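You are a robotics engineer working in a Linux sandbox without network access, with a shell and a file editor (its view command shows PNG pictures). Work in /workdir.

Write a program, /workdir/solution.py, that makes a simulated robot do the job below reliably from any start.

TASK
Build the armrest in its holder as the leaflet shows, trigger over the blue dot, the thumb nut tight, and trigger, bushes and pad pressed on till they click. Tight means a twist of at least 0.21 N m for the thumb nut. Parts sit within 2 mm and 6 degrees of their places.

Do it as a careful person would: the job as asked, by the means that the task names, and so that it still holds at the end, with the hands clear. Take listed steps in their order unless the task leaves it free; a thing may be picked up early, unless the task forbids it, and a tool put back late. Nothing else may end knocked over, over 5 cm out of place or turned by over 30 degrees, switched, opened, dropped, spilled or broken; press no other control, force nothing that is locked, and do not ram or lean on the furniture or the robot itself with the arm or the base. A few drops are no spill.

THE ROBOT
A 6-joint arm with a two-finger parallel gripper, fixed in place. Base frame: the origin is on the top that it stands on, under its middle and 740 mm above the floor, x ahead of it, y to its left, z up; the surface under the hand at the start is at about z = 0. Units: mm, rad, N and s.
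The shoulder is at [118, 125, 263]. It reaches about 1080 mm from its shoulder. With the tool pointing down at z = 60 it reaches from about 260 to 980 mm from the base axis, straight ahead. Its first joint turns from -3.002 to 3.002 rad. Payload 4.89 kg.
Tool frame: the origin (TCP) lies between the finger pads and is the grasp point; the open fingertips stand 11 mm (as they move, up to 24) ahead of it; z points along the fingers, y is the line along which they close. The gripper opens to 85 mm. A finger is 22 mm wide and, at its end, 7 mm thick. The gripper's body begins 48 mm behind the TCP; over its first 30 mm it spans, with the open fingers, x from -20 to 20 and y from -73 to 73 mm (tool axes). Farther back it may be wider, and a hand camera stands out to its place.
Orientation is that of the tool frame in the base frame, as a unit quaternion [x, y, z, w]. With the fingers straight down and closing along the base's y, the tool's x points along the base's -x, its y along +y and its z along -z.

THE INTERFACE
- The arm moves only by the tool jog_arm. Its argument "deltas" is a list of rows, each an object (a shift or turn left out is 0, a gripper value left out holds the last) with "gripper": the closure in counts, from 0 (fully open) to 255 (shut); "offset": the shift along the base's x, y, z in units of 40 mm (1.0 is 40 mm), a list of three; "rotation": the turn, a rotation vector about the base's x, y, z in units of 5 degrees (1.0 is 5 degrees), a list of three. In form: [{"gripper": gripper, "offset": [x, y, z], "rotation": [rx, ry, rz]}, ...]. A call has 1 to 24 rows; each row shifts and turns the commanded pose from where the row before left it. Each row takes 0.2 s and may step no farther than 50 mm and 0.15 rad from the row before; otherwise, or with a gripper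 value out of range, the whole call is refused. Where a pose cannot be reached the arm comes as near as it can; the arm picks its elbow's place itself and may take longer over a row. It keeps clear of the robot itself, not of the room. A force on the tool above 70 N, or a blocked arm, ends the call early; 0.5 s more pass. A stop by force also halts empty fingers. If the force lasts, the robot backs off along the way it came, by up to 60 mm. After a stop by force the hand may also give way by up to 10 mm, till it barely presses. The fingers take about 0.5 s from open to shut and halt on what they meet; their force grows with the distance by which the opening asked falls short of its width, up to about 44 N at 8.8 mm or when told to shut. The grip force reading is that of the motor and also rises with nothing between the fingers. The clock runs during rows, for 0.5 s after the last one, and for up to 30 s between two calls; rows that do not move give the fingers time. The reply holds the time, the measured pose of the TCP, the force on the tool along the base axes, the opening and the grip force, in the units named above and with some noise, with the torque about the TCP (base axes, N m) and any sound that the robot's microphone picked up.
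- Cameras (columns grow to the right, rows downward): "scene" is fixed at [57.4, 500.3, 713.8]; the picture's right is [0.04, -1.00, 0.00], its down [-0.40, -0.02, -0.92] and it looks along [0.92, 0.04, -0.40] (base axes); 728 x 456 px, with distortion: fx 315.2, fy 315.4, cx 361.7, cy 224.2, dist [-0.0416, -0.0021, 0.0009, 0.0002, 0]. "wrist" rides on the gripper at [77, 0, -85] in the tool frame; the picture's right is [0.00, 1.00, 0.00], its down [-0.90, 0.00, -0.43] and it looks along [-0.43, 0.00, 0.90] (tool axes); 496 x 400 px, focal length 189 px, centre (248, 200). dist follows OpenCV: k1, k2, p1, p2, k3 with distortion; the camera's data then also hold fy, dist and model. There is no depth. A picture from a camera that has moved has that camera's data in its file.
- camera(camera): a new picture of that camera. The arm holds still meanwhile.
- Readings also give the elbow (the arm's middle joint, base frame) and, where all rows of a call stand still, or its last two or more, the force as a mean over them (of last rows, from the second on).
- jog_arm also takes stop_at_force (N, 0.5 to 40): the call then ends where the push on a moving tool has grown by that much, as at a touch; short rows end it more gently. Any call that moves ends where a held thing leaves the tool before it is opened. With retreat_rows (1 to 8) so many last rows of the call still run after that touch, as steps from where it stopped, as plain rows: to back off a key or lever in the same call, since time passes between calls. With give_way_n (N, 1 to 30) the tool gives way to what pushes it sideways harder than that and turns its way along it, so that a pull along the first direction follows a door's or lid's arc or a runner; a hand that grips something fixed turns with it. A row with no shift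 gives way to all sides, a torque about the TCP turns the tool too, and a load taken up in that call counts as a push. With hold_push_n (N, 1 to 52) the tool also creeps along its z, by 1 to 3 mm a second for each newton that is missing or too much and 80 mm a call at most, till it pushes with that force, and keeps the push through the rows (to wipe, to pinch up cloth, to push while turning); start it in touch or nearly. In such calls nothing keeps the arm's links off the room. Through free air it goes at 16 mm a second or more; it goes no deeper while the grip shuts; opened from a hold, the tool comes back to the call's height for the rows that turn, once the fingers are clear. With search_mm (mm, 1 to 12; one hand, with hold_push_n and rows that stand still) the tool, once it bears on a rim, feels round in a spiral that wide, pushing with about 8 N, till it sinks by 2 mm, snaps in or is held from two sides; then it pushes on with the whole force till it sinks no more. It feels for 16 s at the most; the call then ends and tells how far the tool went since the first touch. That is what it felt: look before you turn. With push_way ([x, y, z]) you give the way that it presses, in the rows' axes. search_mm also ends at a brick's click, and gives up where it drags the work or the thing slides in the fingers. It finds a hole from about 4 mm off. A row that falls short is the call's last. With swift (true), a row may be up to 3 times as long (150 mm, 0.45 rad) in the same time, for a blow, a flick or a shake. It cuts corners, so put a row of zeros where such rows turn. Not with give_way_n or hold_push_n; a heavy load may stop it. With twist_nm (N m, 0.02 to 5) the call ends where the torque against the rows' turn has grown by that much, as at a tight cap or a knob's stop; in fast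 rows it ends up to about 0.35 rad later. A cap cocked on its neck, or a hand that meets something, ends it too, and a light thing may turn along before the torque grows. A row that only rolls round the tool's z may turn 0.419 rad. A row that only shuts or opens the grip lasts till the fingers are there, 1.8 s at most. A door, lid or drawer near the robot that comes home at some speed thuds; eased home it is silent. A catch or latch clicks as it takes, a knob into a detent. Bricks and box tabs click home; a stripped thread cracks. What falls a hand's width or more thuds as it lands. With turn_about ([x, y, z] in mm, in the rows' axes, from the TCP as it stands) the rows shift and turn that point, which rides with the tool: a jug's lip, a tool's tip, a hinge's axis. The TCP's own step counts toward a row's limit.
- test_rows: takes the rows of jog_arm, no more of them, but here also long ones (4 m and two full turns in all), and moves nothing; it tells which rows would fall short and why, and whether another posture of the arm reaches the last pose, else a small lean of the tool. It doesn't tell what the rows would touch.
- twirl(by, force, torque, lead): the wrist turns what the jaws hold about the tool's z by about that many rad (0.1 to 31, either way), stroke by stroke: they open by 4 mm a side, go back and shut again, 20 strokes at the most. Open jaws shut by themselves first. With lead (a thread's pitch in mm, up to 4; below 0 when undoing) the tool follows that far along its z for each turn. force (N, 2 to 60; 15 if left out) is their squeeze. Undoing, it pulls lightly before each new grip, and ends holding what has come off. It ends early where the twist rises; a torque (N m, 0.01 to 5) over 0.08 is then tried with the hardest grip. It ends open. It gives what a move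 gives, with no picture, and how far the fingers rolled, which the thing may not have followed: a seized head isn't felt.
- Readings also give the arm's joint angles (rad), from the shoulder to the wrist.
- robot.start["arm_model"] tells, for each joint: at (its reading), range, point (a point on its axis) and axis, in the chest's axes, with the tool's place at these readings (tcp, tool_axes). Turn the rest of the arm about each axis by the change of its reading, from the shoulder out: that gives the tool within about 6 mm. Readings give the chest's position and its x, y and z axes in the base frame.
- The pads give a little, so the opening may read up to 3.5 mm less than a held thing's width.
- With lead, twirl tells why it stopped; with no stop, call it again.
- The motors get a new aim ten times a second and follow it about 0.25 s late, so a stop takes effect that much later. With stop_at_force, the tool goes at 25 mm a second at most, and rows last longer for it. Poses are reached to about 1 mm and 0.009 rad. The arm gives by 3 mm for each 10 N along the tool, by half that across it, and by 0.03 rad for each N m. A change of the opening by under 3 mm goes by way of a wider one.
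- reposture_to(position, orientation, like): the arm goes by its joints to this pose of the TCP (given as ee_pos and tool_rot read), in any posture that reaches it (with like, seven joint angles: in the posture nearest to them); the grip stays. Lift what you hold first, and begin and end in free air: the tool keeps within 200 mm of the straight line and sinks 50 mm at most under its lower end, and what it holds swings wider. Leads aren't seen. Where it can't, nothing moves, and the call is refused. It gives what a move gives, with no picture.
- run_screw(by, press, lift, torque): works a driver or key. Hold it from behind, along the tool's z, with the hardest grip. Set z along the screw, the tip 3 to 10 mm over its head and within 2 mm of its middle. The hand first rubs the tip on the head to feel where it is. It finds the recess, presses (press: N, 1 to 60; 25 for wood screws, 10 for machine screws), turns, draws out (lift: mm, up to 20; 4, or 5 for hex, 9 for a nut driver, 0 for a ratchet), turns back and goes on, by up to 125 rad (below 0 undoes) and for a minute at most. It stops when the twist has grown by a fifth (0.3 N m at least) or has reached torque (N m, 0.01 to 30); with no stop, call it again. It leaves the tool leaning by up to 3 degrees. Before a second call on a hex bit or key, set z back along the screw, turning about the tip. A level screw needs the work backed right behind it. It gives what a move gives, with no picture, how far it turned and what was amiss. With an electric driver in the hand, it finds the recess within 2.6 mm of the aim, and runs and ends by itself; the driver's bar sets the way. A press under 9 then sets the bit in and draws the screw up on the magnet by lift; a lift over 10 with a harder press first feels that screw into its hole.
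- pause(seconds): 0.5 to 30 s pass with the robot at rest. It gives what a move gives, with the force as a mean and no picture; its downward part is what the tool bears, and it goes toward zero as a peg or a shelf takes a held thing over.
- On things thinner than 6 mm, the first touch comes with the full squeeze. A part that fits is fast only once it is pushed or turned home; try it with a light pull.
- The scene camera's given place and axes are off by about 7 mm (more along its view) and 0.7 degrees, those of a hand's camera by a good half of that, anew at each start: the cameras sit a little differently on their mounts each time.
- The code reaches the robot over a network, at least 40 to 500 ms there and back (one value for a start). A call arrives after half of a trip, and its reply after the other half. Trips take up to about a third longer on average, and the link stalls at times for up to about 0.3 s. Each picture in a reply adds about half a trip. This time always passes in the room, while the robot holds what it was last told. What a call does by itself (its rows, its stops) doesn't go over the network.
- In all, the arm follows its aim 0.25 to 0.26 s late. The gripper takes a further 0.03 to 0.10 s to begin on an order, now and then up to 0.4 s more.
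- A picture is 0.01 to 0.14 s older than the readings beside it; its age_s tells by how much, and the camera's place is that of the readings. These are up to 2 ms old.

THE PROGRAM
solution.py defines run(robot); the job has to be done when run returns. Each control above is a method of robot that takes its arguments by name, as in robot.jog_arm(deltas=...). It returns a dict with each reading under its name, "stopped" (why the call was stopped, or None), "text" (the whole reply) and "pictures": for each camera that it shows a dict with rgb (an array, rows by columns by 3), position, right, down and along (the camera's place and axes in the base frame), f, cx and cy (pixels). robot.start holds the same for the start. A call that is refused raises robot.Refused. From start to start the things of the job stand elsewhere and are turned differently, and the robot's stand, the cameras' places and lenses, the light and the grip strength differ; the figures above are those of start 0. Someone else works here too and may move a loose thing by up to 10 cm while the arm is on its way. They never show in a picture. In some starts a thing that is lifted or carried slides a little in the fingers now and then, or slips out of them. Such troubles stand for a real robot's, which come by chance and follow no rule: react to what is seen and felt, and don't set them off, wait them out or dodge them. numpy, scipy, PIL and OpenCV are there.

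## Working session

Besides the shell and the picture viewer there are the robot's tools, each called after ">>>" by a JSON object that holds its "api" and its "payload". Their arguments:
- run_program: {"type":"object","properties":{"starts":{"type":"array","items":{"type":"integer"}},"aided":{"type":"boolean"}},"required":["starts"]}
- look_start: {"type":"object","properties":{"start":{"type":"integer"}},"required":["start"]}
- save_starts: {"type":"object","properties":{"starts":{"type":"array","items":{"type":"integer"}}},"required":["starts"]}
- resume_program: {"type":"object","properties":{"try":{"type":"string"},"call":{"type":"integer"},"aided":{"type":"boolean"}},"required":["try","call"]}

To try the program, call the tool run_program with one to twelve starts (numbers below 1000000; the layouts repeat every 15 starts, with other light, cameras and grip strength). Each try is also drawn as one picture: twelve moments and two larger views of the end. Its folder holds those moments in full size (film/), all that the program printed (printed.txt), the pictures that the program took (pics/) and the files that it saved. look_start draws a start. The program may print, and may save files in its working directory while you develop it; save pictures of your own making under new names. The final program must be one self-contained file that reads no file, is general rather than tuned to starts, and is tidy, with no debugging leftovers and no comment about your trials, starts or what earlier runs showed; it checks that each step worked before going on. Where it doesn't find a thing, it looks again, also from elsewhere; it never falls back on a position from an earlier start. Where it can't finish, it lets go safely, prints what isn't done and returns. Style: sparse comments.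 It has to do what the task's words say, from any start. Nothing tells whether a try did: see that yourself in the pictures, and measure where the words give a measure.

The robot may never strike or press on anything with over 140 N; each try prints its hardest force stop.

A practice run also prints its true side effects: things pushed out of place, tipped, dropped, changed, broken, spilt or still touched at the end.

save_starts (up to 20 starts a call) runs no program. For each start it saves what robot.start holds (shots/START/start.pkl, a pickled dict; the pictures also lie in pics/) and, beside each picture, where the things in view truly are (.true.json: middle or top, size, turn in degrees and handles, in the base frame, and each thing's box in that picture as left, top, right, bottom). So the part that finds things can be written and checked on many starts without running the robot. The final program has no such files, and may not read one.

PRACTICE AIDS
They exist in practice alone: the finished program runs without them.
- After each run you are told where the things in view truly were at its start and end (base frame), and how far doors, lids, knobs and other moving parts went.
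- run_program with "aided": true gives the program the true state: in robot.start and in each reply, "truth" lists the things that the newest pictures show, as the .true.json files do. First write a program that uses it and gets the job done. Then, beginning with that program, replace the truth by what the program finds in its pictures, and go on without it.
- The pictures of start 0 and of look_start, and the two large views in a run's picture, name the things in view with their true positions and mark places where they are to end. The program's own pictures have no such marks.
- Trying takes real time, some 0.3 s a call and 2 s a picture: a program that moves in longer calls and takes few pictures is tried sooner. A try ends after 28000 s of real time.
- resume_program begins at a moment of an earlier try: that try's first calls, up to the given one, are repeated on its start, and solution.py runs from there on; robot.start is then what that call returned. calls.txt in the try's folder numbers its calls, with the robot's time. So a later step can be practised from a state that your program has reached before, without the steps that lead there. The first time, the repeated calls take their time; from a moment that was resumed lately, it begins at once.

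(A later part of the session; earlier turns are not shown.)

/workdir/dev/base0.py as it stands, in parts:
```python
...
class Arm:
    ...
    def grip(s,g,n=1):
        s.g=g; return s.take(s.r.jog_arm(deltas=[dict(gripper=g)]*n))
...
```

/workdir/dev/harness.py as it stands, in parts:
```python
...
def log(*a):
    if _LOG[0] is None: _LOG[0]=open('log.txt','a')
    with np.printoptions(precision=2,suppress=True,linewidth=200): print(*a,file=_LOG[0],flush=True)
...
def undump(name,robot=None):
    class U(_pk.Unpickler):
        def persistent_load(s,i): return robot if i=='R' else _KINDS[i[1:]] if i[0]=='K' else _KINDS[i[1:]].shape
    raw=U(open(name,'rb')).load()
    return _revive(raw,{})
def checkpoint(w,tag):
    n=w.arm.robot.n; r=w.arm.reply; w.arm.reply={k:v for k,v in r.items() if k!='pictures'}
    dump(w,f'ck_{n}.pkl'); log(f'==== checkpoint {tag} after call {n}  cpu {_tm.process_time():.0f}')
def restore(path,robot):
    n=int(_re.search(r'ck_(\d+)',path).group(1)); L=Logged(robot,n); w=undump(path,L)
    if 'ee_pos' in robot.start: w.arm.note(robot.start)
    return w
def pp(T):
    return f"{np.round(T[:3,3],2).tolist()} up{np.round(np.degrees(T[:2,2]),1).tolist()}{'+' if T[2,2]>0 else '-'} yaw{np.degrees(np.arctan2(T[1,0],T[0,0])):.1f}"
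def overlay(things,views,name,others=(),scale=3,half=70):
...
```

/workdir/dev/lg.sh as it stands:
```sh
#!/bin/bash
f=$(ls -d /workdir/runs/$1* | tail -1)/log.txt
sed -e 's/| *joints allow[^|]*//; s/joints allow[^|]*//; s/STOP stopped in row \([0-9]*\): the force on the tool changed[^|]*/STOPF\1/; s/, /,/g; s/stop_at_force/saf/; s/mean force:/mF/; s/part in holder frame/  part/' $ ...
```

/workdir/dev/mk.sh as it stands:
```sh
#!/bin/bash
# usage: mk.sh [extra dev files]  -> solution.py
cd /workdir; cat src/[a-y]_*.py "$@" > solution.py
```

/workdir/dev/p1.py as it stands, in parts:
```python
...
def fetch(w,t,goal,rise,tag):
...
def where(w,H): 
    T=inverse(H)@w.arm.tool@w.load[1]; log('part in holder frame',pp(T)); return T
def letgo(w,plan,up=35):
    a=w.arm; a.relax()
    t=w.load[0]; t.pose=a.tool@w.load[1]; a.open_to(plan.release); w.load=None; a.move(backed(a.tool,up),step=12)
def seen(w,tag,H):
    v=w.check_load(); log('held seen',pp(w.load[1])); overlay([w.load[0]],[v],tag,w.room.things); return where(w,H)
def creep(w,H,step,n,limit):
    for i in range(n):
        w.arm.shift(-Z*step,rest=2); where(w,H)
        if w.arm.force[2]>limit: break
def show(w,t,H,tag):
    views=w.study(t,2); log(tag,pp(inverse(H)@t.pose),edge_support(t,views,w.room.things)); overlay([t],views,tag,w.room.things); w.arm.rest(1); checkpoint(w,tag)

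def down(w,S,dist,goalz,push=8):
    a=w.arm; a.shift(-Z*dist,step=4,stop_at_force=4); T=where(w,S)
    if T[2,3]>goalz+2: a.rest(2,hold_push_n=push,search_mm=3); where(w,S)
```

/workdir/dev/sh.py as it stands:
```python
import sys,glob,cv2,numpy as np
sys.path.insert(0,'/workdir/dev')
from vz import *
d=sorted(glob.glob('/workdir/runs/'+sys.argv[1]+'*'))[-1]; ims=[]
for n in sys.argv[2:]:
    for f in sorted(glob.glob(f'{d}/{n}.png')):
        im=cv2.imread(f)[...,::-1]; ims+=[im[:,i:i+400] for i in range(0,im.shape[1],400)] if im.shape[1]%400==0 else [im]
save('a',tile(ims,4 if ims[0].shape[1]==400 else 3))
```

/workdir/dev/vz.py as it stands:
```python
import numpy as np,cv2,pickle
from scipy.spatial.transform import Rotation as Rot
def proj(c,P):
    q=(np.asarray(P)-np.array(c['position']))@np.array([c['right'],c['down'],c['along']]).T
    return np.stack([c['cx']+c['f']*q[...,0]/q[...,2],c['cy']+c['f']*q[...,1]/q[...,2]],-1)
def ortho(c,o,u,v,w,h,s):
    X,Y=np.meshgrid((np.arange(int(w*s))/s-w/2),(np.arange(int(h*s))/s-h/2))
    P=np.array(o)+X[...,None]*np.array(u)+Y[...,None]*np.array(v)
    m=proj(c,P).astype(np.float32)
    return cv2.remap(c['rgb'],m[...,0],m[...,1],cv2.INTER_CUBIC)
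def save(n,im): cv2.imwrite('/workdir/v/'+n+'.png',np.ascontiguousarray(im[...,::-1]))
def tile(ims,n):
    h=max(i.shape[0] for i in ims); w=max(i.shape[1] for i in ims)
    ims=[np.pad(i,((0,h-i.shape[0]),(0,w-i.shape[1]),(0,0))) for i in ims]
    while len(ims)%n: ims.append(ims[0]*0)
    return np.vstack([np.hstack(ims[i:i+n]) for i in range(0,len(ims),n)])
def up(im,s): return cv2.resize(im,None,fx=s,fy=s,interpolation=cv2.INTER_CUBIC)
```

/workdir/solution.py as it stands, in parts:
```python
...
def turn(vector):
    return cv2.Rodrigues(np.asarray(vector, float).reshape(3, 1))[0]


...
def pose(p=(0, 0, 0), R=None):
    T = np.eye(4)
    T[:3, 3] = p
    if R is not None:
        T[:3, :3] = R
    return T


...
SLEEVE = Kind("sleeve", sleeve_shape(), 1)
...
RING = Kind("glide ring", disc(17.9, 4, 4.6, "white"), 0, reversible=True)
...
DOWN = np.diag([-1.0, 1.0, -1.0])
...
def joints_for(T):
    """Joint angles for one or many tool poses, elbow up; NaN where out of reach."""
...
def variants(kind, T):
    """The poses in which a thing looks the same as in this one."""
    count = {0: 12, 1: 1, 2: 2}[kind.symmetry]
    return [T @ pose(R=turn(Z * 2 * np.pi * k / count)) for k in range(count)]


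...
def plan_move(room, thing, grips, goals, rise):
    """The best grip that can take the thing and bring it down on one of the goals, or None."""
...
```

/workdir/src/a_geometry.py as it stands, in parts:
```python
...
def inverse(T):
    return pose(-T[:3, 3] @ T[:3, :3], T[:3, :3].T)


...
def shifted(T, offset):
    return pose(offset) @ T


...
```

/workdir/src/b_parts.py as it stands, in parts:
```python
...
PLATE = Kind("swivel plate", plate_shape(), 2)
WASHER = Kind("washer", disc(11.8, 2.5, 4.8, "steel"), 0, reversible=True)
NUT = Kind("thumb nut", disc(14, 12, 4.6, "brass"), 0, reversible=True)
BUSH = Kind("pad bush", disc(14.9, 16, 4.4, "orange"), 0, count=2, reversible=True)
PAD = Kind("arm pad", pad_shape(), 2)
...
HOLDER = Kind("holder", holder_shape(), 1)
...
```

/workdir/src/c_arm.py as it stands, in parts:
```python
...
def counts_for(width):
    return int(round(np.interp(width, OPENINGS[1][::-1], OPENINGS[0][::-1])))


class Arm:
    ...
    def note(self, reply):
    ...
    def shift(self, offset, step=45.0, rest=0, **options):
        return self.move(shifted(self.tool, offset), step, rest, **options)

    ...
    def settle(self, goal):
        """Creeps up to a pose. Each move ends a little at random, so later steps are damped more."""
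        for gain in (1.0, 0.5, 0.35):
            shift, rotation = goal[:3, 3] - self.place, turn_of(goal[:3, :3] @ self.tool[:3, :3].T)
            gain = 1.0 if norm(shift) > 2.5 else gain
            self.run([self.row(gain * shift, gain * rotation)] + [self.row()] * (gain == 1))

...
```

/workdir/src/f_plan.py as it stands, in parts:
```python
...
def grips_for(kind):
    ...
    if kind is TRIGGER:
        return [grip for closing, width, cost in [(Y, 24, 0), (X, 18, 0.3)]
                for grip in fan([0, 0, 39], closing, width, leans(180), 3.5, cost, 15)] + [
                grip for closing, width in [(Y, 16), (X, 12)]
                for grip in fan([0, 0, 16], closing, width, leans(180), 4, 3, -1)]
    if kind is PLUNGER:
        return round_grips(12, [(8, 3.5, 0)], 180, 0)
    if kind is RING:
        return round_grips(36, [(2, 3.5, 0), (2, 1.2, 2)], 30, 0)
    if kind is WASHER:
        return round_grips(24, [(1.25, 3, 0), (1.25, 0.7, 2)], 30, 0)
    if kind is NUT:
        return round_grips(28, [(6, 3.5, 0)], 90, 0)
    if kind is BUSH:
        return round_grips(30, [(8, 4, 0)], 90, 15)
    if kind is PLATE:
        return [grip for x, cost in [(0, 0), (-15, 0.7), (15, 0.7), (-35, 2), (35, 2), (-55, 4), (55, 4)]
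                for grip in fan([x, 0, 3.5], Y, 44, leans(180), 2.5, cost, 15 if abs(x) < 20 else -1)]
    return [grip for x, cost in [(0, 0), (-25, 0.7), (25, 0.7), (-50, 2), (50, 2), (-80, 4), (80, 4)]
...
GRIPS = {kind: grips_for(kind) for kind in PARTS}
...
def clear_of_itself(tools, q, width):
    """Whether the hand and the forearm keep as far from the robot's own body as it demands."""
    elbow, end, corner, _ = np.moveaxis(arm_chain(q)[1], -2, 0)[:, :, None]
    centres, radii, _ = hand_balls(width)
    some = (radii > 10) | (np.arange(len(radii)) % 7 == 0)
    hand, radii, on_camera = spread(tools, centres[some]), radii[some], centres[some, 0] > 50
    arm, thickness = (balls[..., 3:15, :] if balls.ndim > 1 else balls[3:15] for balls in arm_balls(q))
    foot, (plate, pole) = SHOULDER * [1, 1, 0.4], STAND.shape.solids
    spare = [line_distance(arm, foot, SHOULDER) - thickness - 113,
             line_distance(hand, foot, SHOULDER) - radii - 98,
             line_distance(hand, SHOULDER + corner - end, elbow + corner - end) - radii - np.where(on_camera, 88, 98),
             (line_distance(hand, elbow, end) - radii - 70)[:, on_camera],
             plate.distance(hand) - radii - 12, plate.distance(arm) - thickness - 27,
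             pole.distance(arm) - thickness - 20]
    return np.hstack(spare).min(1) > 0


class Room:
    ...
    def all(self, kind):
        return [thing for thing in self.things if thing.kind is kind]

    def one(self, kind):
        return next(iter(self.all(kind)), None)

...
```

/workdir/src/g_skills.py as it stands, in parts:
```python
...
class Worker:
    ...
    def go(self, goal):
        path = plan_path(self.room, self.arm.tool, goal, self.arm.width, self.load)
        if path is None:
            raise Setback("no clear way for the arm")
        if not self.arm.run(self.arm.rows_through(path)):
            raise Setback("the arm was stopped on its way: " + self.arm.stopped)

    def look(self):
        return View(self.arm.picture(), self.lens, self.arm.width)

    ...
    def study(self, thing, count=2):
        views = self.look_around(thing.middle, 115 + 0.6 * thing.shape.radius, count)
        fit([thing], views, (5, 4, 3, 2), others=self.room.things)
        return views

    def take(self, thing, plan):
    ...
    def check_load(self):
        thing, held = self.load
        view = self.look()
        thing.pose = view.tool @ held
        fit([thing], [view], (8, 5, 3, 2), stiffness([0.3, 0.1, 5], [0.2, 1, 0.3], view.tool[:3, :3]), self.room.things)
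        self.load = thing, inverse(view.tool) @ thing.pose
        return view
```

```bash
cd /workdir; sed -i 's/(line_distance(hand, elbow, end) - radii - 70)/(line_distance(hand, elbow, end) - radii - 92)/' src/f_plan.py
sed -i 's/return round_grips(36, \[(2, 3.5, 0), (2, 1.2, 2)\], 30, 0)/return round_grips(36, [(2, 3.5, 0), (2, 1.2, 2)], 30, 15)/; s/return round_grips(24, \[(1.25, 3, 0), (1.25, 0.7, 2)\], 30, 0)/return round_grips(24, [(1.25, 3, 0), (1.25, 0.7, 2)], 30, 15)/' src/f_plan.py
dev/mk.sh dev/harness.py dev/p1.py; python3 - <<'E'
import sys,pickle; sys.path.insert(0,'/workdir')
from solution import *
r=pickle.load(open('dev/selfrows.pkl','rb')); L=np.array([l for l,_ in r]); T=np.array([t for _,t in r]); q=joints_for(T)
ok=clear_of_itself(T,q,85); print('bad passed',(ok&(L==1)).sum(),(L==1).sum(),'good killed',(~ok&(L==0)).sum(),(L==0).sum())
T=np.array([pose([500,0,100],turn(Z*a)@DOWN) for a in np.arange(-3,3.1,.5)]); print(clear_of_itself(T,joints_for(T),85))
w=undump('runs/014_start7/ck_181.pkl')
for t in w.room.things: print(t.kind.name,pp(t.pose))
S=w.room.one(SLEEVE).pose
ring=w.room.one(RING)
for dz in (0,2,4):
    plan=plan_move(w.room,ring,[g for g in GRIPS[RING] if g.exact],variants(RING,S@pose([0,0,87+dz])),30)
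    print(plan and (pp(plan.grip.pose),plan.opening,plan.release,pp(ring.pose@plan.grip.pose)))
E
cat runs/014_start7/solution.py 2>/dev/null | tail -40; ls runs/014_start7 | head -50
```

```text
bad passed 11 381 good killed 23 67
[ True  True  True  True  True  True  True  True  True  True  True  True
  True]
holder [510.71, -240.16, -0.16] up[-0.3, 0.3]+ yaw-0.0
column [510.55, -239.96, 8.09] up[-0.0, 0.0]+ yaw-0.4
sleeve [509.19, -240.37, 57.27] up[0.4, 0.2]+ yaw0.0
trigger [590.14, -239.67, 110.25] up[-0.3, 0.3]+ yaw-0.0
ball plunger [481.67, -240.05, 135.44] up[0.4, 0.2]+ yaw0.0
ball plunger [537.67, -240.05, 135.1] up[0.4, 0.2]+ yaw0.0
glide ring [170.0, -260.0, 24.0] up[0.0, 0.0]+ yaw0.0
swivel plate [428.8, -397.8, 0.0] up[0.0, 0.0]+ yaw108.0
washer [350.7, -335.0, 24.0] up[0.0, 0.0]+ yaw0.0
thumb nut [594.5, -312.1, 0.0] up[0.0, 0.0]+ yaw0.0
pad bush [418.5, -256.1, 0.0] up[0.0, 0.0]+ yaw0.0
pad bush [314.0, -227.0, 12.0] up[0.0, 0.0]+ yaw0.0
arm pad [818.7, -120.7, 6.6] up[-2.7, 7.9]+ yaw46.4
parts board [260.1, -340.1, 0.0] up[0.0, 0.0]+ yaw180.0
sleeve board [809.8, -265.7, 0.0] up[0.0, 0.0]+ yaw-176.8
leaflet [386.0, -597.0, 0.0] up[0.0, 0.0]+ yaw-178.0
None
None
('[-0.0, -5.58, 22.83] up[0.0, 14.8]- yaw90.0', np.float64(54.0), np.float64(54.0), '[170.0, -265.58, 46.83] up[0.0, 14.8]- yaw90.0')
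def fetch(w,t,goal,rise,tag):
    before=t.pose.copy(); views=w.study(t); log(tag,'study',pp(before),'->',pp(t.pose),'support',edge_support(t,views,w.room.things)); overlay([t],views,tag+'_study',w.room.things)
    t0=_tm.time(); plan=plan_move(w.room,t,[g for g in GRIPS[t.kind] if g.exact],variants(t.kind,goal),rise); log('plan',_tm.time()-t0,pp(plan.grip.pose),plan.opening,plan.release)
    w.take(t,plan); log('held',pp(w.load[1])); v0=w.check_load(); log('held seen',pp(w.load[1])); overlay([t],[v0],tag+'_held0')
    w.arm.shift(Z*25,step=10)
    w.go(shifted(plan.goal,Z*rise)@inverse(w.load[1]))
    v=w.check_load(); log('held seen',pp(w.load[1])); overlay([t],[v],tag+'_held1')
    w.arm.settle(shifted(plan.goal,Z*rise)@inverse(w.load[1]))
    return plan
def where(w,H): 
    T=inverse(H)@w.arm.tool@w.load[1]; log('part in holder frame',pp(T)); return T
def letgo(w,plan,up=35):
    a=w.arm; a.relax()
    t=w.load[0]; t.pose=a.tool@w.load[1]; a.open_to(plan.release); w.load=None; a.move(backed(a.tool,up),step=12)
def seen(w,tag,H):
    v=w.check_load(); log('held seen',pp(w.load[1])); overlay([w.load[0]],[v],tag,w.room.things); return where(w,H)
def creep(w,H,step,n,limit):
    for i in range(n):
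        w.arm.shift(-Z*step,rest=2); where(w,H)
        if w.arm.force[2]>limit: break
def show(w,t,H,tag):
    views=w.study(t,2); log(tag,pp(inverse(H)@t.pose),edge_support(t,views,w.room.things)); overlay([t],views,tag,w.room.things); w.arm.rest(1); checkpoint(w,tag)

def down(w,S,dist,goalz,push=8):
    a=w.arm; a.shift(-Z*dist,step=4,stop_at_force=4); T=where(w,S)
    if T[2,3]>goalz+2: a.rest(2,hold_push_n=push,search_mm=3); where(w,S)
def run(robot):
    w=restore('/workdir/runs/011_start7/ck_151.pkl',robot); R=w.room; a=w.arm; S=R.one(SLEEVE).pose; log(list(robot.start))
    w.load[1][1,3]=0; down(w,S,20,80); letgo(w,Plan(None,0,0,30)); p=R.all(PLUNGER)[0]; p.pose=S@pose([-28,0,78])
    p=R.all(PLUNGER)[1]; plan=fetch(w,p,S@pose([28,0,83]),8,'plunger'); down(w,S,14,82); letgo(w,plan); p.pose=S@pose([28,0,78]); a.rest(1); checkpoint(w,'plungers')
    for kind,z,rise in [(RING,90,26),(PLATE,91,26),(WASHER,101,15),(NUT,112,5)]:
        p=R.one(kind); n=kind.name.split()[-1]
        plan=fetch(w,p,S@pose([0,0,z]),rise,n); checkpoint(w,n+' hover')
        if kind is NUT: break
        down(w,S,rise+8,z); creep(w,S,1,4,4); seen(w,n+'_down',S)
        letgo(w,plan); p.pose=S@pose([0,0,{RING:87,PLATE:91,WASHER:98}[kind]]); show(w,p,S,n+'_in')
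    a.shift(-Z*15,step=2,stop_at_force=3); where(w,S); checkpoint(w,'nut touch')
    o=a.note(w.robot.twirl(by=12,force=15,torque=0.3,lead=1.25)); log(o['text'],list(o)); where(w,S)
    o=a.note(w.robot.twirl(by=31,force=15,torque=0.3,lead=1.25)); where(w,S); checkpoint(w,'nut')
    overlay([p],[w.look()],'nut_twirled',R.things)
calls.txt
ck_181.pkl
ck_201.pkl
ck_213.pkl
ck_233.pkl
ck_245.pkl
ck_265.pkl
ck_278.pkl
film
film.png
log.txt
nut_study.png
pics
plate_down.png
plate_held0.png
plate_held1.png
plate_in.png
plate_study.png
plunger_held0.png
plunger_held1.png
plunger_study.png
printed.txt
ring_down.png
ring_held0.png
ring_held1.png
ring_in.png
ring_study.png
solution.py
washer_down.png
washer_held0.png
washer_held1.png
washer_in.png
washer_study.png
```

```bash
cd /workdir; cat > dev/t2.py <<'E'
def run(robot):
    w=restore('/workdir/runs/014_start7/ck_181.pkl',robot); R=w.room; a=w.arm; S=R.one(SLEEVE).pose
    p=R.one(NUT); views=w.study(p); log(pp(p.pose))
    plan=plan_move(R,p,GRIPS[NUT],variants(NUT,pose([600,-60,1])),25); log(pp(plan.grip.pose))
    w.take(p,plan); a.shift(Z*25,step=10); w.go(shifted(plan.goal,Z*20)@inverse(w.load[1])); a.shift(-Z*24,step=4,stop_at_force=4); letgo(w,plan)
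    for kind,z,rise in [(RING,91,26),(PLATE,91,26),(WASHER,101,15),(NUT,112,5)]:
        p=R.one(kind); n=kind.name.split()[-1]
        plan=fetch(w,p,S@pose([0,0,z]),rise,n); checkpoint(w,n+' hover')
        if kind is NUT: break
        down(w,S,rise+8,z); creep(w,S,1,4,4); seen(w,n+'_down',S)
        letgo(w,plan); p.pose=S@pose([0,0,{RING:87,PLATE:91,WASHER:98}[kind]]); show(w,p,S,n+'_in')
    a.shift(-Z*15,step=2,stop_at_force=3); where(w,S); checkpoint(w,'nut touch')
    o=a.note(w.robot.twirl(by=12,force=15,torque=0.3,lead=1.25)); log(o['text'],list(o)); where(w,S)
    o=a.note(w.robot.twirl(by=31,force=15,torque=0.3,lead=1.25)); log(o['text']); where(w,S); checkpoint(w,'nut')
    overlay([p],[w.look()],'nut_twirled',R.things)
E
dev/mk.sh dev/harness.py dev/p1.py dev/t2.py
```

```text
(no output)
```

>>> {"api": "resume_program", "payload": {"try": "014_start7", "call": 181}}

```text
start 7: the program ran to its end; ended at 569 s after 144 calls; force stops 0; side effects: none; picture: runs/016_start7/film.png
truly, at the start (base frame, mm): armrest column middle [819.0, -277.0, 72.0], turned -148.0 degrees; armrest sleeve middle [703.0, -420.0, 56.0], turned 156.0 degrees; ball plunger middle [217.0, -379.0, 20.0], turned -62.0 degrees; ball plunger middle [530.0, -364.0, 8.0], turned 13.0 degrees; glide ring middle [170.0, -260.0, 26.0], turned -180.0 degrees; swivel plate middle [428.0, -398.0, 9.0], turned 108.0 degrees; steel washer middle [350.0, -335.0, 25.0], turned -180.0 degrees; height trigger middle [398.0, -197.0, 22.0], turned 15.0 degrees; thumb nut middle [594.0, -312.0, 6.0], turned 109.0 degrees; pad bush middle [418.0, -256.0, 8.0], turned 164.0 degrees; pad bush middle [314.0, -227.0, 20.0], turned 57.0 degrees; soft arm pad middle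 [818.0, -118.0, 23.0], turned 46.0 degrees; sleeve board middle [809.0, -265.0, 19.0], turned -177.0 degrees
truly, at the end (base frame, mm): armrest column middle [510.0, -240.0, 68.0], turned 179.0 degrees; armrest sleeve middle [533.0, -241.0, 113.0], turned 178.0 degrees; ball plunger middle [538.0, -241.0, 143.0], turned -12.0 degrees; swivel plate middle [510.0, -240.0, 157.0], turned 178.0 degrees; height trigger middle [590.0, -242.0, 132.0], turned -2.0 degrees; thumb nut middle [510.0, -240.0, 165.0], turned -157.0 degrees; pad bush middle [418.0, -256.0, 8.0], turned 164.0 degrees; pad bush middle [314.0, -227.0, 20.0], turned 57.0 degrees; soft arm pad middle [818.0, -118.0, 23.0], turned 46.0 degrees; small parts board middle [260.0, -340.0, 15.0], turned -180.0 degrees; sleeve board middle [809.0, -265.0, 19.0], turned -177.0 degrees; leaflet middle [386.0, -597.0, 133.0], turned -178.0 degrees
```

```bash
cd /workdir; dev/lg.sh 016 260 | grep -v camera | grep -v "^#[0-9]*  [0-9]*r d=.* g[0-9]*  -> .*|[ ]*$" | tail -70; python3 dev/sh.py 016 ring_held1 ring_down ring_in plate_down washer_down washer_in nut_held1 nut_twirled
```

```text
plan 0.24767374992370605 [0.0,0.0,22.0] up[0.0,0.0]- yaw105.0 42.0 42.0
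#273  1r d=[0.0,0.0,0.0] g129  -> t400.1 p[367.9,-362.6,64.9] F[-0.5,-0.1,0.3] w41.5 gf0.0  | mF [0.01,0.0,0.06]
#276  6r d=[0.7,0.0,-27.7] g129 {'saf': 6} -> t404.3 p[348.3,-335.6,48.4] F[-0.8,-0.7,-0.3] w41.5 gf0.2  | 
#280  1r d=[0.0,0.0,0.0] g255  -> t407.8 p[349.3,-334.7,46.9] F[-0.5,0.3,0.6] w23.1 gf20.7  | mF [0.03,0.19,0.27]
#281  2r d=[0.0,0.0,0.0] g255  -> t408.8 p[349.3,-334.7,46.9] F[0.5,0.1,1.4] w23.1 gf20.7  | mF [0.18,0.16,0.44]
held [-0.11,-0.0,22.4] up[0.2,0.0]- yaw105.0
held seen [-0.09,0.02,22.67] up[0.3,0.0]- yaw105.0
held seen [-0.11,0.01,22.14] up[0.2,0.0]- yaw105.0
==== checkpoint washer hover after call 288  cpu 4
#289  6r d=[0.0,0.0,-23.0] g255 {'saf': 4} -> t417.9 p[509.5,-240.0,179.1] F[-1.1,-0.4,-0.1] w23.1 gf21.0 STOPF6| 
  part [0.16,-0.22,99.53] up[-0.1,-0.3]+ yaw30.2
#290  3r d=[0.0,0.0,-1.0] g255  -> t419.1 p[509.5,-240.0,179.1] F[0.0,0.0,1.4] w23.1 gf20.9  | mF [0.2,-0.23,0.63]
  part [0.16,-0.22,99.53] up[-0.1,-0.3]+ yaw30.2
#291  3r d=[0.0,0.0,-1.0] g255  -> t420.2 p[509.3,-239.9,179.0] F[0.9,0.0,2.9] w23.1 gf20.7  | mF [0.35,-0.37,2.49]
  part [-0.15,-0.17,99.43] up[0.2,-0.1]+ yaw30.2
#292  3r d=[0.0,0.0,-1.0] g255  -> t421.4 p[509.5,-240.0,179.0] F[0.2,0.6,4.4] w23.1 gf20.9  | mF [-0.51,0.04,5.38]
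  part [0.09,-0.29,99.43] up[0.1,-0.1]+ yaw30.2
held seen [-0.13,0.01,21.54] up[-0.0,0.0]- yaw105.0
  part [0.11,-0.31,100.03] up[0.3,-0.2]+ yaw30.2
#294  3r d=[0.0,0.0,1.8] g255  -> t422.8 p[509.0,-239.3,179.3] F[1.8,-1.9,0.2] w23.1 gf20.8  | mF [1.17,-0.38,1.1]
#295  1r d=[0.0,0.0,0.0] g129  -> t423.8 p[509.0,-239.3,179.3] F[-0.3,0.2,-0.8] w42.4 gf0.0  | mF [0.26,-0.14,-0.19]
washer_in [0.15,-0.15,97.95] up[-3.3,-2.6]+ yaw1.5 0.7055217693215945
#301  1r d=[0.0,0.0,0.0] g129  -> t433.5 p[503.2,-194.0,179.4] F[-0.1,-0.1,0.1] w42.4 gf0.1  | mF [0.0,0.17,-0.12]
==== checkpoint washer_in after call 301  cpu 4
nut study [600.51,-61.62,0.03] up[0.2,0.2]+ yaw89.9 -> [600.85,-61.63,0.05] up[-1.2,1.3]+ yaw91.6 support 0.7416927110755993
plan 0.16243672370910645 [0.0,0.0,26.0] up[0.0,0.0]- yaw75.0 46.0 46.0
#306  1r d=[0.0,0.0,0.0] g117  -> t443.8 p[624.2,-76.9,44.5] F[0.3,-1.2,-0.5] w46.6 gf0.0  | mF [-0.03,-0.19,0.22]
#309  6r d=[-0.6,-1.4,-27.4] g117 {'saf': 6} -> t448.2 p[599.2,-61.3,29.7] F[0.7,-0.3,-0.3] w46.6 gf0.1  | 
#313  1r d=[0.0,0.0,0.0] g255  -> t451.9 p[600.2,-61.1,25.7] F[0.6,-0.2,1.2] w26.9 gf20.4  | mF [-0.07,-0.28,0.27]
#314  2r d=[0.0,0.0,0.0] g255  -> t452.9 p[600.2,-61.1,25.7] F[1.3,-0.5,-0.5] w26.9 gf21.1  | mF [0.2,-0.33,0.36]
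held [0.54,-0.0,25.49] up[-0.1,0.0]- yaw75.0
held seen [0.49,0.02,26.47] up[0.1,0.0]- yaw75.0
held seen [0.47,0.04,26.52] up[-0.0,0.0]- yaw75.0
==== checkpoint nut hover after call 321  cpu 5
#322  8r d=[0.0,0.0,-15.0] g255 {'saf': 3} -> t462.1 p[509.2,-239.1,190.6] F[0.2,-0.2,0.9] w26.9 gf20.8 STOPF8| 
  part [-0.54,0.77,106.67] up[-0.0,0.2]+ yaw60.1
==== checkpoint nut touch after call 322  cpu 5
#323 twirl  {'by': 12,'force': 15,'torque': 0.3,'lead': 1.25} -> t500.5 p[509.3,-239.0,188.6] F[0.3,0.2,-0.1] w41.1 gf0.1  | mF [-0.01,0.0,-0.06] | fingers rolled: 12.008 | strokes: 5
clock: 500.5
ee_pos: [509.3,-239.0,188.6]
tool_rot: [0.994,-0.111,-0.005,-0.002]
ft_force: [0.3,0.2,-0.1]
mF [-0.01,0.0,-0.06]
torque: [0.02,0.02,-0.01]
width: 41.1
grasp_force: 0.1
joint angles: [-0.754,0.211,0.0,2.04,2.241,1.574,2.609]
elbow: [127.6,-55.8,680.1]
chest position: [-0.1,0.0,262.8]
chest axes: [[1.0,0.0,0.0],[0.0,1.0,0.0],[0.0,0.0,1.0]]
fingers rolled: 12.008
strokes: 5 ['stopped','text','clock','ee_pos','tool_rot','ft_force','mean force','torque','width','grasp_force','joint angles','elbow','chest position','chest axes','fingers rolled','strokes','pictures']
  part [0.23,0.73,104.67] up[0.2,-0.5]+ yaw-87.7
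#324 twirl  {'by': 31,'force': 15,'torque': 0.3,'lead': 1.25} -> t568.9 p[510.8,-240.5,185.6] F[0.4,0.2,0.5] w41.1 gf0.0  | mF [-0.12,0.01,0.01] | fingers rolled: 18.85 | strokes: 7
clock: 568.9
ee_pos: [510.8,-240.5,185.6]
tool_rot: [0.994,-0.113,-0.003,-0.009]
ft_force: [0.4,0.2,0.5]
mF [-0.12,0.01,0.01]
torque: [-0.02,-0.02,-0.02]
width: 41.1
grasp_force: 0.0
joint angles: [-0.761,0.22,0.0,2.037,2.241,1.559,2.608]
elbow: [132.3,-60.4,680.0]
chest position: [-0.1,0.0,262.8]
chest axes: [[1.0,0.0,0.0],[0.0,1.0,0.0],[0.0,0.0,1.0]]
fingers rolled: 18.85
strokes: 7
  part [1.9,-0.4,101.68] up[-0.1,-1.3]+ yaw-88.0
==== checkpoint nut after call 324  cpu 5
```

View /workdir/v/a.png

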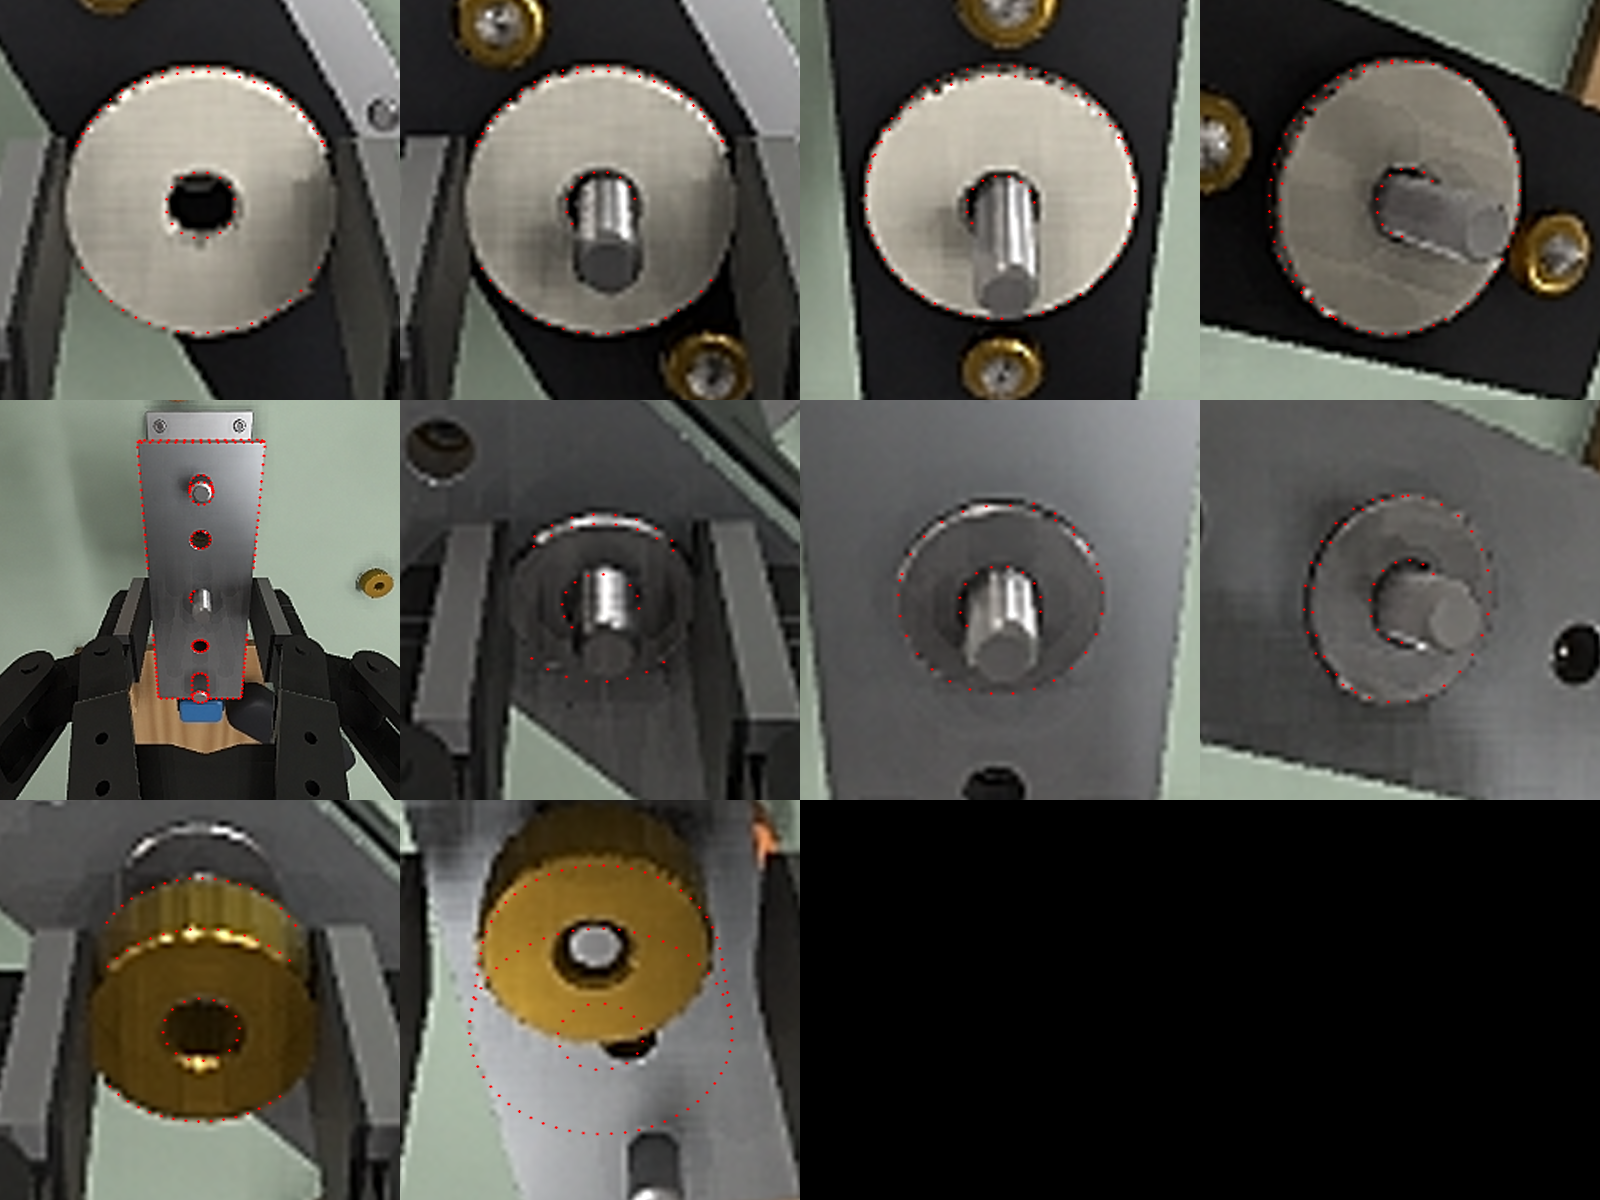

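```bash
cd /workdir; cat > dev/t2.py <<'E'
def run(robot):
    w=restore('/workdir/runs/016_start7/ck_324.pkl',robot); R=w.room; a=w.arm; S=R.one(SLEEVE).pose; p=R.one(NUT)
    for i in range(3):
        o=a.note(w.robot.twirl(by=12,force=15,torque=0.3,lead=1.25)); log(o['stopped'],[k for k in o][13:]); where(w,S)
        if o['stopped']: break
    w.load=None; p.pose=S@pose([0,0,100.5]); a.counts=counts_for(a.width); a.shift(Z*30,step=10)
    show(w,p,S,'nut_in'); P=R.one(PLATE); show(w,P,S,'plate_in'); show(w,R.one(SLEEVE),R.one(HOLDER).pose,'sleeve'); S=R.one(SLEEVE).pose
    for p,x in zip(R.all(BUSH),(-50,50)):
        n=f'bush{x}'; plan=fetch(w,p,P.pose@pose([x,0,7.5]),16,n); checkpoint(w,n+' hover')
        a.shift(-Z*20,step=4,stop_at_force=4); where(w,P.pose); creep(w,P.pose,1,10,16); seen(w,n+'_down',P.pose)
        letgo(w,plan); p.pose=P.pose@pose([x,0,7]); show(w,p,P.pose,n+'_in')
    p=R.one(PAD); plan=fetch(w,p,P.pose@pose([0,0,12]),25,'pad'); checkpoint(w,'pad hover')
    a.shift(-Z*30,step=4,stop_at_force=4); where(w,P.pose); checkpoint(w,'pad touch'); creep(w,P.pose,1,14,20); seen(w,'pad_down',P.pose)
    letgo(w,plan); show(w,p,P.pose,'pad_in')
E
dev/mk.sh dev/harness.py dev/p1.py dev/t2.py
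```

```text
(no output)
```

>>> {"api": "resume_program", "payload": {"try": "016_start7", "call": 324}}

```text
start 7: the program crashed; ended at 498 s after 21 calls; force stops 0; side effects: none; picture: runs/017_start7/film.png
truly, at the start (base frame, mm): armrest column middle [819.0, -277.0, 72.0], turned -148.0 degrees; armrest sleeve middle [703.0, -420.0, 56.0], turned 156.0 degrees; ball plunger middle [217.0, -379.0, 20.0], turned -62.0 degrees; ball plunger middle [530.0, -364.0, 8.0], turned 13.0 degrees; glide ring middle [170.0, -260.0, 26.0], turned -180.0 degrees; swivel plate middle [428.0, -398.0, 9.0], turned 108.0 degrees; steel washer middle [350.0, -335.0, 25.0], turned -180.0 degrees; height trigger middle [398.0, -197.0, 22.0], turned 15.0 degrees; thumb nut middle [594.0, -312.0, 6.0], turned 109.0 degrees; pad bush middle [418.0, -256.0, 8.0], turned 164.0 degrees; pad bush middle [314.0, -227.0, 20.0], turned 57.0 degrees; soft arm pad middle [818.0, -118.0, 23.0], turned 46.0 degrees; sleeve board middle [809.0, -265.0, 19.0], turned -177.0 degrees
truly, at the end (base frame, mm): armrest column middle [510.0, -240.0, 68.0], turned 180.0 degrees; armrest sleeve middle [533.0, -240.0, 113.0], turned 179.0 degrees; ball plunger middle [538.0, -240.0, 143.0], turned -11.0 degrees; ball plunger middle [482.0, -239.0, 143.0], turned 11.0 degrees; glide ring middle [402.0, -209.0, 2.0], turned -168.0 degrees; swivel plate middle [428.0, -398.0, 9.0], turned 108.0 degrees; steel washer middle [350.0, -335.0, 25.0], turned -180.0 degrees; height trigger middle [590.0, -241.0, 132.0], turned -1.0 degrees; thumb nut middle [600.0, -61.0, 6.0], turned -162.0 degrees; pad bush middle [418.0, -256.0, 8.0], turned 164.0 degrees; pad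 bush middle [314.0, -227.0, 20.0], turned 57.0 degrees; soft arm pad middle [818.0, -118.0, 23.0], turned 46.0 degrees; small parts board middle [260.0, -340.0, 15.0], turned -180.0 degrees; leaflet middle [386.0, -597.0, 133.0], turned -178.0 degrees; sleeve board middle [809.0, -265.0, 19.0], turned -177.0 degrees
Traceback (most recent call last):
  File "solution.py", line 1212, in run
    n=f'bush{x}'; plan=fetch(w,p,P.pose@pose([x,0,7.5]),16,n); checkpoint(w,n+' hover')
                       ~~~~~^^^^^^^^^^^^^^^^^^^^^^^^^^^^^^^^^
  File "solution.py", line 1180, in fetch
    t0=_tm.time(); plan=plan_move(w.room,t,[g for g in GRIPS[t.kind] if g.exact],variants(t.kind,goal),rise); log('plan',_tm.time()-t0,pp(plan.grip.pose),plan.opening,plan.release)
                                                                                                                                          ^^^^^^^^^
AttributeError: 'NoneType' object has no attribute 'grip'
```

```bash
cd /workdir; wc -l runs/01[467]_start7/calls.txt; sed -n 195,225p runs/016_start7/calls.txt | cut -c1-200; echo; sed -n 195,225p runs/017_start7/calls.txt | cut -c1-200; dev/lg.sh 017 200 | head -20
```

```text
  282 runs/014_start7/calls.txt
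  325 runs/016_start7/calls.txt
  345 runs/017_start7/calls.txt
  952 total
195 286.5 s jog_arm
196 287.8 s jog_arm
197 292.6 s jog_arm
198 294.6 s jog_arm
199 295.6 s jog_arm
200 296.8 s jog_arm
201 302.4 s jog_arm
202 303.6 s jog_arm
203 303.7 s camera
204 307.1 s jog_arm
205 307.2 s camera
206 308.4 s jog_arm
207 312.8 s jog_arm
208 313.8 s jog_arm
209 315.6 s jog_arm
210 316.6 s jog_arm
211 317.4 s jog_arm
212 318.2 s jog_arm
213 319.2 s jog_arm
214 320.2 s jog_arm
215 320.2 s camera
216 321.5 s jog_arm
217 326.1 s jog_arm
218 326.2 s camera
219 328.0 s jog_arm
220 328.8 s jog_arm
221 329.7 s jog_arm
222 332.1 s jog_arm
223 333.3 s jog_arm
224 334.5 s jog_arm
225 334.6 s camera

195 286.5 s jog_arm
196 287.8 s jog_arm
197 292.6 s jog_arm
198 294.6 s jog_arm
199 295.6 s jog_arm
200 296.8 s jog_arm
201 302.4 s jog_arm
202 303.6 s jog_arm
203 303.7 s camera
204 307.1 s jog_arm
205 307.2 s camera
206 308.4 s jog_arm
207 312.8 s jog_arm
208 313.8 s jog_arm
209 315.6 s jog_arm
210 316.6 s jog_arm
211 317.4 s jog_arm
212 318.2 s jog_arm
213 319.2 s jog_arm
214 320.2 s jog_arm
215 320.2 s camera
216 321.5 s jog_arm
217 325.1 s jog_arm
218 325.2 s camera
219 326.3 s jog_arm
220 327.1 s jog_arm
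221 327.8 s jog_arm
222 330.2 s jog_arm
223 331.4 s jog_arm
224 332.6 s jog_arm
225 332.7 s camera
#325 twirl  {'by': 12,'force': 15,'torque': 0.3,'lead': 1.25} -> t466.2 p[419.6,-281.7,187.7] F[-0.3,-0.3,0.7] w0.0 gf17.2 STOP the jaws are shut,and hold nothing | mF [0.0,0.26,-0.07] | fingers rolle
the jaws are shut,and hold nothing ['chest axes','fingers rolled','strokes','pictures']
  part [-88.87,-40.69,103.09] up[-2.5,-2.1]+ yaw47.4
#326  3r d=[0.0,0.0,30.0] g255  -> t467.4 p[420.2,-282.2,218.3] F[1.4,0.2,0.4] w0.0 gf17.2  | 
#327  6r d=[100.2,23.2,-7.5] g255  -> t469.3 p[519.9,-257.8,208.3] F[0.1,-0.8,0.6] w0.0 gf16.5  | 
#328 camera wrist
#329  17r d=[-29.9,6.9,2.5] g255  -> t473.5 p[490.5,-250.5,211.8] F[0.1,1.2,0.2] w0.0 gf17.2  | 
#330 camera wrist
nut_in [-0.26,0.23,101.29] up[5.2,-0.1]+ yaw1.5 0.17441618184181704
#331  1r d=[0.0,0.0,0.0] g255  -> t474.5 p[490.5,-250.5,212.2] F[0.0,-0.3,0.0] w0.0 gf17.0  | mF [-0.01,-0.01,0.12]
==== checkpoint nut_in after call 331  cpu 1
#332  2r d=[4.5,1.0,13.6] g255  -> t475.6 p[495.5,-250.1,226.9] F[-0.4,-0.9,0.5] w0.0 gf16.2  | 
#333 camera wrist
#334  11r d=[-30.7,-2.1,-16.7] g255  -> t478.6 p[465.2,-251.9,208.1] F[0.0,-0.4,0.1] w0.0 gf17.0  | 
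#335 camera wrist
plate_in [2.69,0.68,83.65] up[2.1,-4.4]+ yaw-0.2 0.4388709268949201
#336  1r d=[0.0,0.0,0.0] g255  -> t479.6 p[465.1,-251.8,208.2] F[0.6,0.0,-0.6] w0.0 gf16.4  | mF [0.23,-0.24,-0.19]
==== checkpoint plate_in after call 336  cpu 1
#337  20r d=[95.8,61.0,2.9] g255  -> t484.4 p[559.7,-194.9,212.9] F[-0.3,0.2,0.4] w0.0 gf16.7  | 
#338 camera wrist
```

```bash
cd /workdir; dev/lg.sh 016 220 | sed -n 18,62p
```

```text
#197  20r d=[6.3,250.1,-2.7] g255  -> t292.6 p[600.7,-61.1,49.5] F[-0.8,-0.4,-0.4] w27.7 gf21.0  | 
#198  6r d=[0.0,0.0,-24.0] g255 {'saf': 4} -> t294.6 p[600.3,-61.6,25.8] F[-0.8,0.1,-0.1] w27.7 gf20.7 STOPF6| 
#199  1r d=[0.0,0.0,0.0] g117  -> t295.6 p[600.3,-61.6,25.8] F[0.5,0.4,0.8] w46.1 gf0.0  | mF [-0.16,-0.21,-0.09]
#200  3r d=[0.0,0.1,35.0] g117  -> t296.8 p[598.5,-62.1,63.1] F[0.2,-1.0,-0.1] w46.1 gf0.1  | 
#201  24r d=[-388.8,-239.8,82.1] g117  -> t302.4 p[212.4,-300.9,142.7] F[-0.5,-0.3,-0.7] w46.1 gf0.1  | 
#202  3r d=[-2.7,20.3,-89.4] g117  -> t303.6 p[209.2,-283.1,54.9] F[0.6,1.1,-0.8] w46.1 gf0.1  | 
#203 camera wrist
#204  14r d=[17.9,15.8,29.2] g117  -> t307.1 p[225.4,-265.5,82.8] F[0.0,-0.9,0.8] w46.1 gf0.0  | 
#205 camera wrist
ring study [170.0,-260.0,24.0] up[0.0,0.0]+ yaw0.0 -> [170.59,-260.08,24.36] up[0.1,0.3]+ yaw0.8 support 0.8170891302277924
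plan 0.13950729370117188 [-0.0,-5.58,22.83] up[0.0,14.8]- yaw90.0 54.0 54.0
#206  1r d=[0.0,0.0,0.0] g93  -> t308.4 p[225.4,-265.6,82.7] F[0.6,0.0,0.4] w54.0 gf0.0  | mF [0.18,-0.17,0.12]
#207  19r d=[-55.1,-8.7,-1.5] g93  -> t312.8 p[170.1,-274.0,81.8] F[-0.3,0.2,0.1] w54.0 gf0.1  | 
#208  2r d=[0.2,0.9,-5.4] g93  -> t313.8 p[170.4,-273.9,76.7] F[1.1,-0.5,-0.3] w54.0 gf0.1  | 
#209  6r d=[-0.3,7.9,-27.4] g93 {'saf': 6} -> t315.6 p[170.9,-265.2,47.4] F[0.3,-0.6,-0.3] w54.0 gf0.0  | 
#210  2r d=[-0.8,-0.2,-0.0] g93  -> t316.6 p[169.2,-266.1,47.5] F[0.5,0.1,0.1] w54.0 gf0.1  | 
#211  1r d=[0.5,0.3,-0.1] g93  -> t317.4 p[170.3,-266.0,47.5] F[0.0,-0.3,-0.4] w54.0 gf0.1  | 
#212  1r d=[-0.1,0.2,-0.0] g93  -> t318.2 p[170.4,-264.9,47.5] F[-1.4,-0.4,0.6] w54.0 gf0.1  | 
#213  1r d=[0.0,0.0,0.0] g255  -> t319.2 p[170.4,-265.1,48.0] F[-0.9,0.3,0.0] w36.0 gf21.1  | mF [0.15,0.03,0.47]
#214  2r d=[0.0,0.0,0.0] g255  -> t320.2 p[170.4,-265.0,48.0] F[-0.6,-0.1,0.2] w36.0 gf20.7  | mF [-0.03,-0.31,0.14]
held [-1.09,-0.0,23.97] up[14.8,0.0]- yaw90.0
#215 camera wrist
held seen [-1.07,0.04,24.15] up[15.2,-0.0]- yaw90.0
#216  3r d=[0.0,0.0,25.0] g255  -> t321.5 p[169.7,-264.7,72.9] F[0.1,0.2,0.2] w36.0 gf20.9  | 
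#217  16r d=[344.3,22.2,125.1] g255  -> t326.1 p[516.6,-243.0,199.1] F[-0.3,0.3,-0.1] w36.0 gf20.7  | 
#218 camera wrist
held seen [-1.02,0.1,24.48] up[15.7,-0.0]- yaw90.0
#219  2r d=[-2.3,0.3,-0.9] g255  -> t328.0 p[514.3,-241.8,197.8] F[0.0,1.2,0.9] w36.0 gf20.9  | 
#220  1r d=[-0.0,-0.5,0.2] g255  -> t328.8 p[514.1,-243.1,198.9] F[-0.9,0.7,-0.1] w36.0 gf20.7  | 
#221  1r d=[0.1,0.1,-0.2] g255  -> t329.7 p[514.0,-242.6,197.7] F[-0.7,0.2,0.4] w36.0 gf21.0  | 
==== checkpoint ring hover after call 221  cpu 2
#222  9r d=[0.0,0.0,-34.0] g255 {'saf': 4} -> t332.1 p[512.4,-242.8,169.6] F[0.6,0.9,1.0] w36.0 gf20.9 STOPF9| 
  part [-1.81,-0.11,88.33] up[-0.1,0.2]+ yaw60.0
#223  3r d=[0.0,0.0,-1.0] g255  -> t333.3 p[512.1,-242.8,169.6] F[2.0,0.4,2.7] w36.0 gf20.9  | mF [2.19,0.28,2.5]
  part [-2.05,-0.07,88.32] up[-0.2,0.1]+ yaw59.8
#224  3r d=[0.0,0.0,-1.0] g255  -> t334.5 p[512.1,-242.9,169.5] F[2.9,0.4,4.1] w36.0 gf21.6  | mF [2.44,0.97,4.91]
  part [-2.0,-0.18,88.21] up[-0.4,0.1]+ yaw59.8
#225 camera wrist
held seen [-0.98,0.14,24.1] up[16.2,-0.0]- yaw90.0
  part [-1.93,-0.18,88.58] up[-0.8,0.4]+ yaw59.8
#226  3r d=[0.4,0.0,1.6] g255  -> t335.8 p[512.7,-242.9,169.4] F[2.5,0.1,3.1] w36.0 gf21.2  | mF [1.43,0.48,2.73]
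#227  3r d=[0.0,0.0,0.9] g255  -> t337.0 p[512.8,-242.8,169.5] F[1.0,-0.4,0.1] w36.0 gf20.9  | mF [0.87,0.29,0.32]
#228  1r d=[0.0,0.0,0.0] g93  -> t338.0 p[512.1,-242.7,169.3] F[-0.2,0.7,-0.9] w53.8 gf0.1  | mF [0.37,-0.15,0.4]
#229  3r d=[8.5,-4.5,33.7] g93  -> t339.2 p[520.1,-246.5,202.6] F[-0.2,0.4,-0.5] w53.8 gf0.1  | 
#230  6r d=[21.2,6.6,-14.6] g93  -> t341.1 p[541.8,-240.2,189.5] F[0.0,0.0,0.1] w53.8 gf0.1  | 
```

```bash
cd /workdir; cat > dev/t2.py <<'E'
def run(robot):
    w=restore('/workdir/runs/014_start7/ck_181.pkl',robot); R=w.room; a=w.arm; S=R.one(SLEEVE).pose
    for p,spot in [(R.one(NUT),[600,-60,1]),(R.one(BUSH),[520,-20,1])]:
        views=w.study(p); log(pp(p.pose))
        plan=plan_move(R,p,GRIPS[p.kind],variants(p.kind,pose(spot)),25); log(pp(plan.grip.pose))
        w.take(p,plan); a.shift(Z*25,step=10); w.go(shifted(plan.goal,Z*20)@inverse(w.load[1])); a.shift(-Z*24,step=4,stop_at_force=4); letgo(w,plan)
    for kind,z,rise in [(RING,91,26),(PLATE,91,26),(WASHER,101,15),(NUT,112,5)]:
        p=R.one(kind); n=kind.name.split()[-1]
        plan=fetch(w,p,S@pose([0,0,z]),rise,n); checkpoint(w,n+' hover')
        if kind is NUT: break
        down(w,S,rise+8,z)
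        letgo(w,plan); p.pose=S@pose([0,0,{RING:87,PLATE:91,WASHER:98}[kind]])
    a.shift(-Z*15,step=2,stop_at_force=3); where(w,S); checkpoint(w,'nut touch')
    for i in range(5):
        o=a.note(w.robot.twirl(by=18,force=15,torque=0.3,lead=1.25)); log(o['stopped'],[k for k in o][13:]); where(w,S)
        if o['stopped']: break
    w.load=None; p.pose=S@pose([0,0,100.5]); a.counts=counts_for(a.width); a.shift(Z*30,step=10)
    show(w,p,S,'nut_in'); P=R.one(PLATE); show(w,P,S,'plate_in'); show(w,R.one(SLEEVE),R.one(HOLDER).pose,'sleeve'); S=R.one(SLEEVE).pose
    for p,x in zip(R.all(BUSH),(-50,50)):
        n=f'bush{x}'; plan=fetch(w,p,P.pose@pose([x,0,7.5]),16,n); checkpoint(w,n+' hover')
        a.shift(-Z*20,step=4,stop_at_force=4); where(w,P.pose); creep(w,P.pose,1,10,16); seen(w,n+'_down',P.pose)
        letgo(w,plan); p.pose=P.pose@pose([x,0,7]); show(w,p,P.pose,n+'_in')
    p=R.one(PAD); views=w.study(p); plan=plan_move(R,p,[g for g in GRIPS[PAD] if g.exact],variants(PAD,P.pose@pose([0,0,26])),20)
    w.take(p,plan); w.check_load(); a.shift(Z*25,step=10); w.go(shifted(plan.goal,Z*10)@inverse(w.load[1])); seen(w,'pad_held',P.pose); a.settle(shifted(plan.goal,Z*4)@inverse(w.load[1])); checkpoint(w,'pad hover')
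    a.shift(-Z*30,step=4,stop_at_force=4); where(w,P.pose); checkpoint(w,'pad touch'); creep(w,P.pose,1,14,20); seen(w,'pad_down',P.pose)
    letgo(w,plan); show(w,p,P.pose,'pad_in')
E
dev/mk.sh dev/harness.py dev/p1.py dev/t2.py
```

```text
(no output)
```

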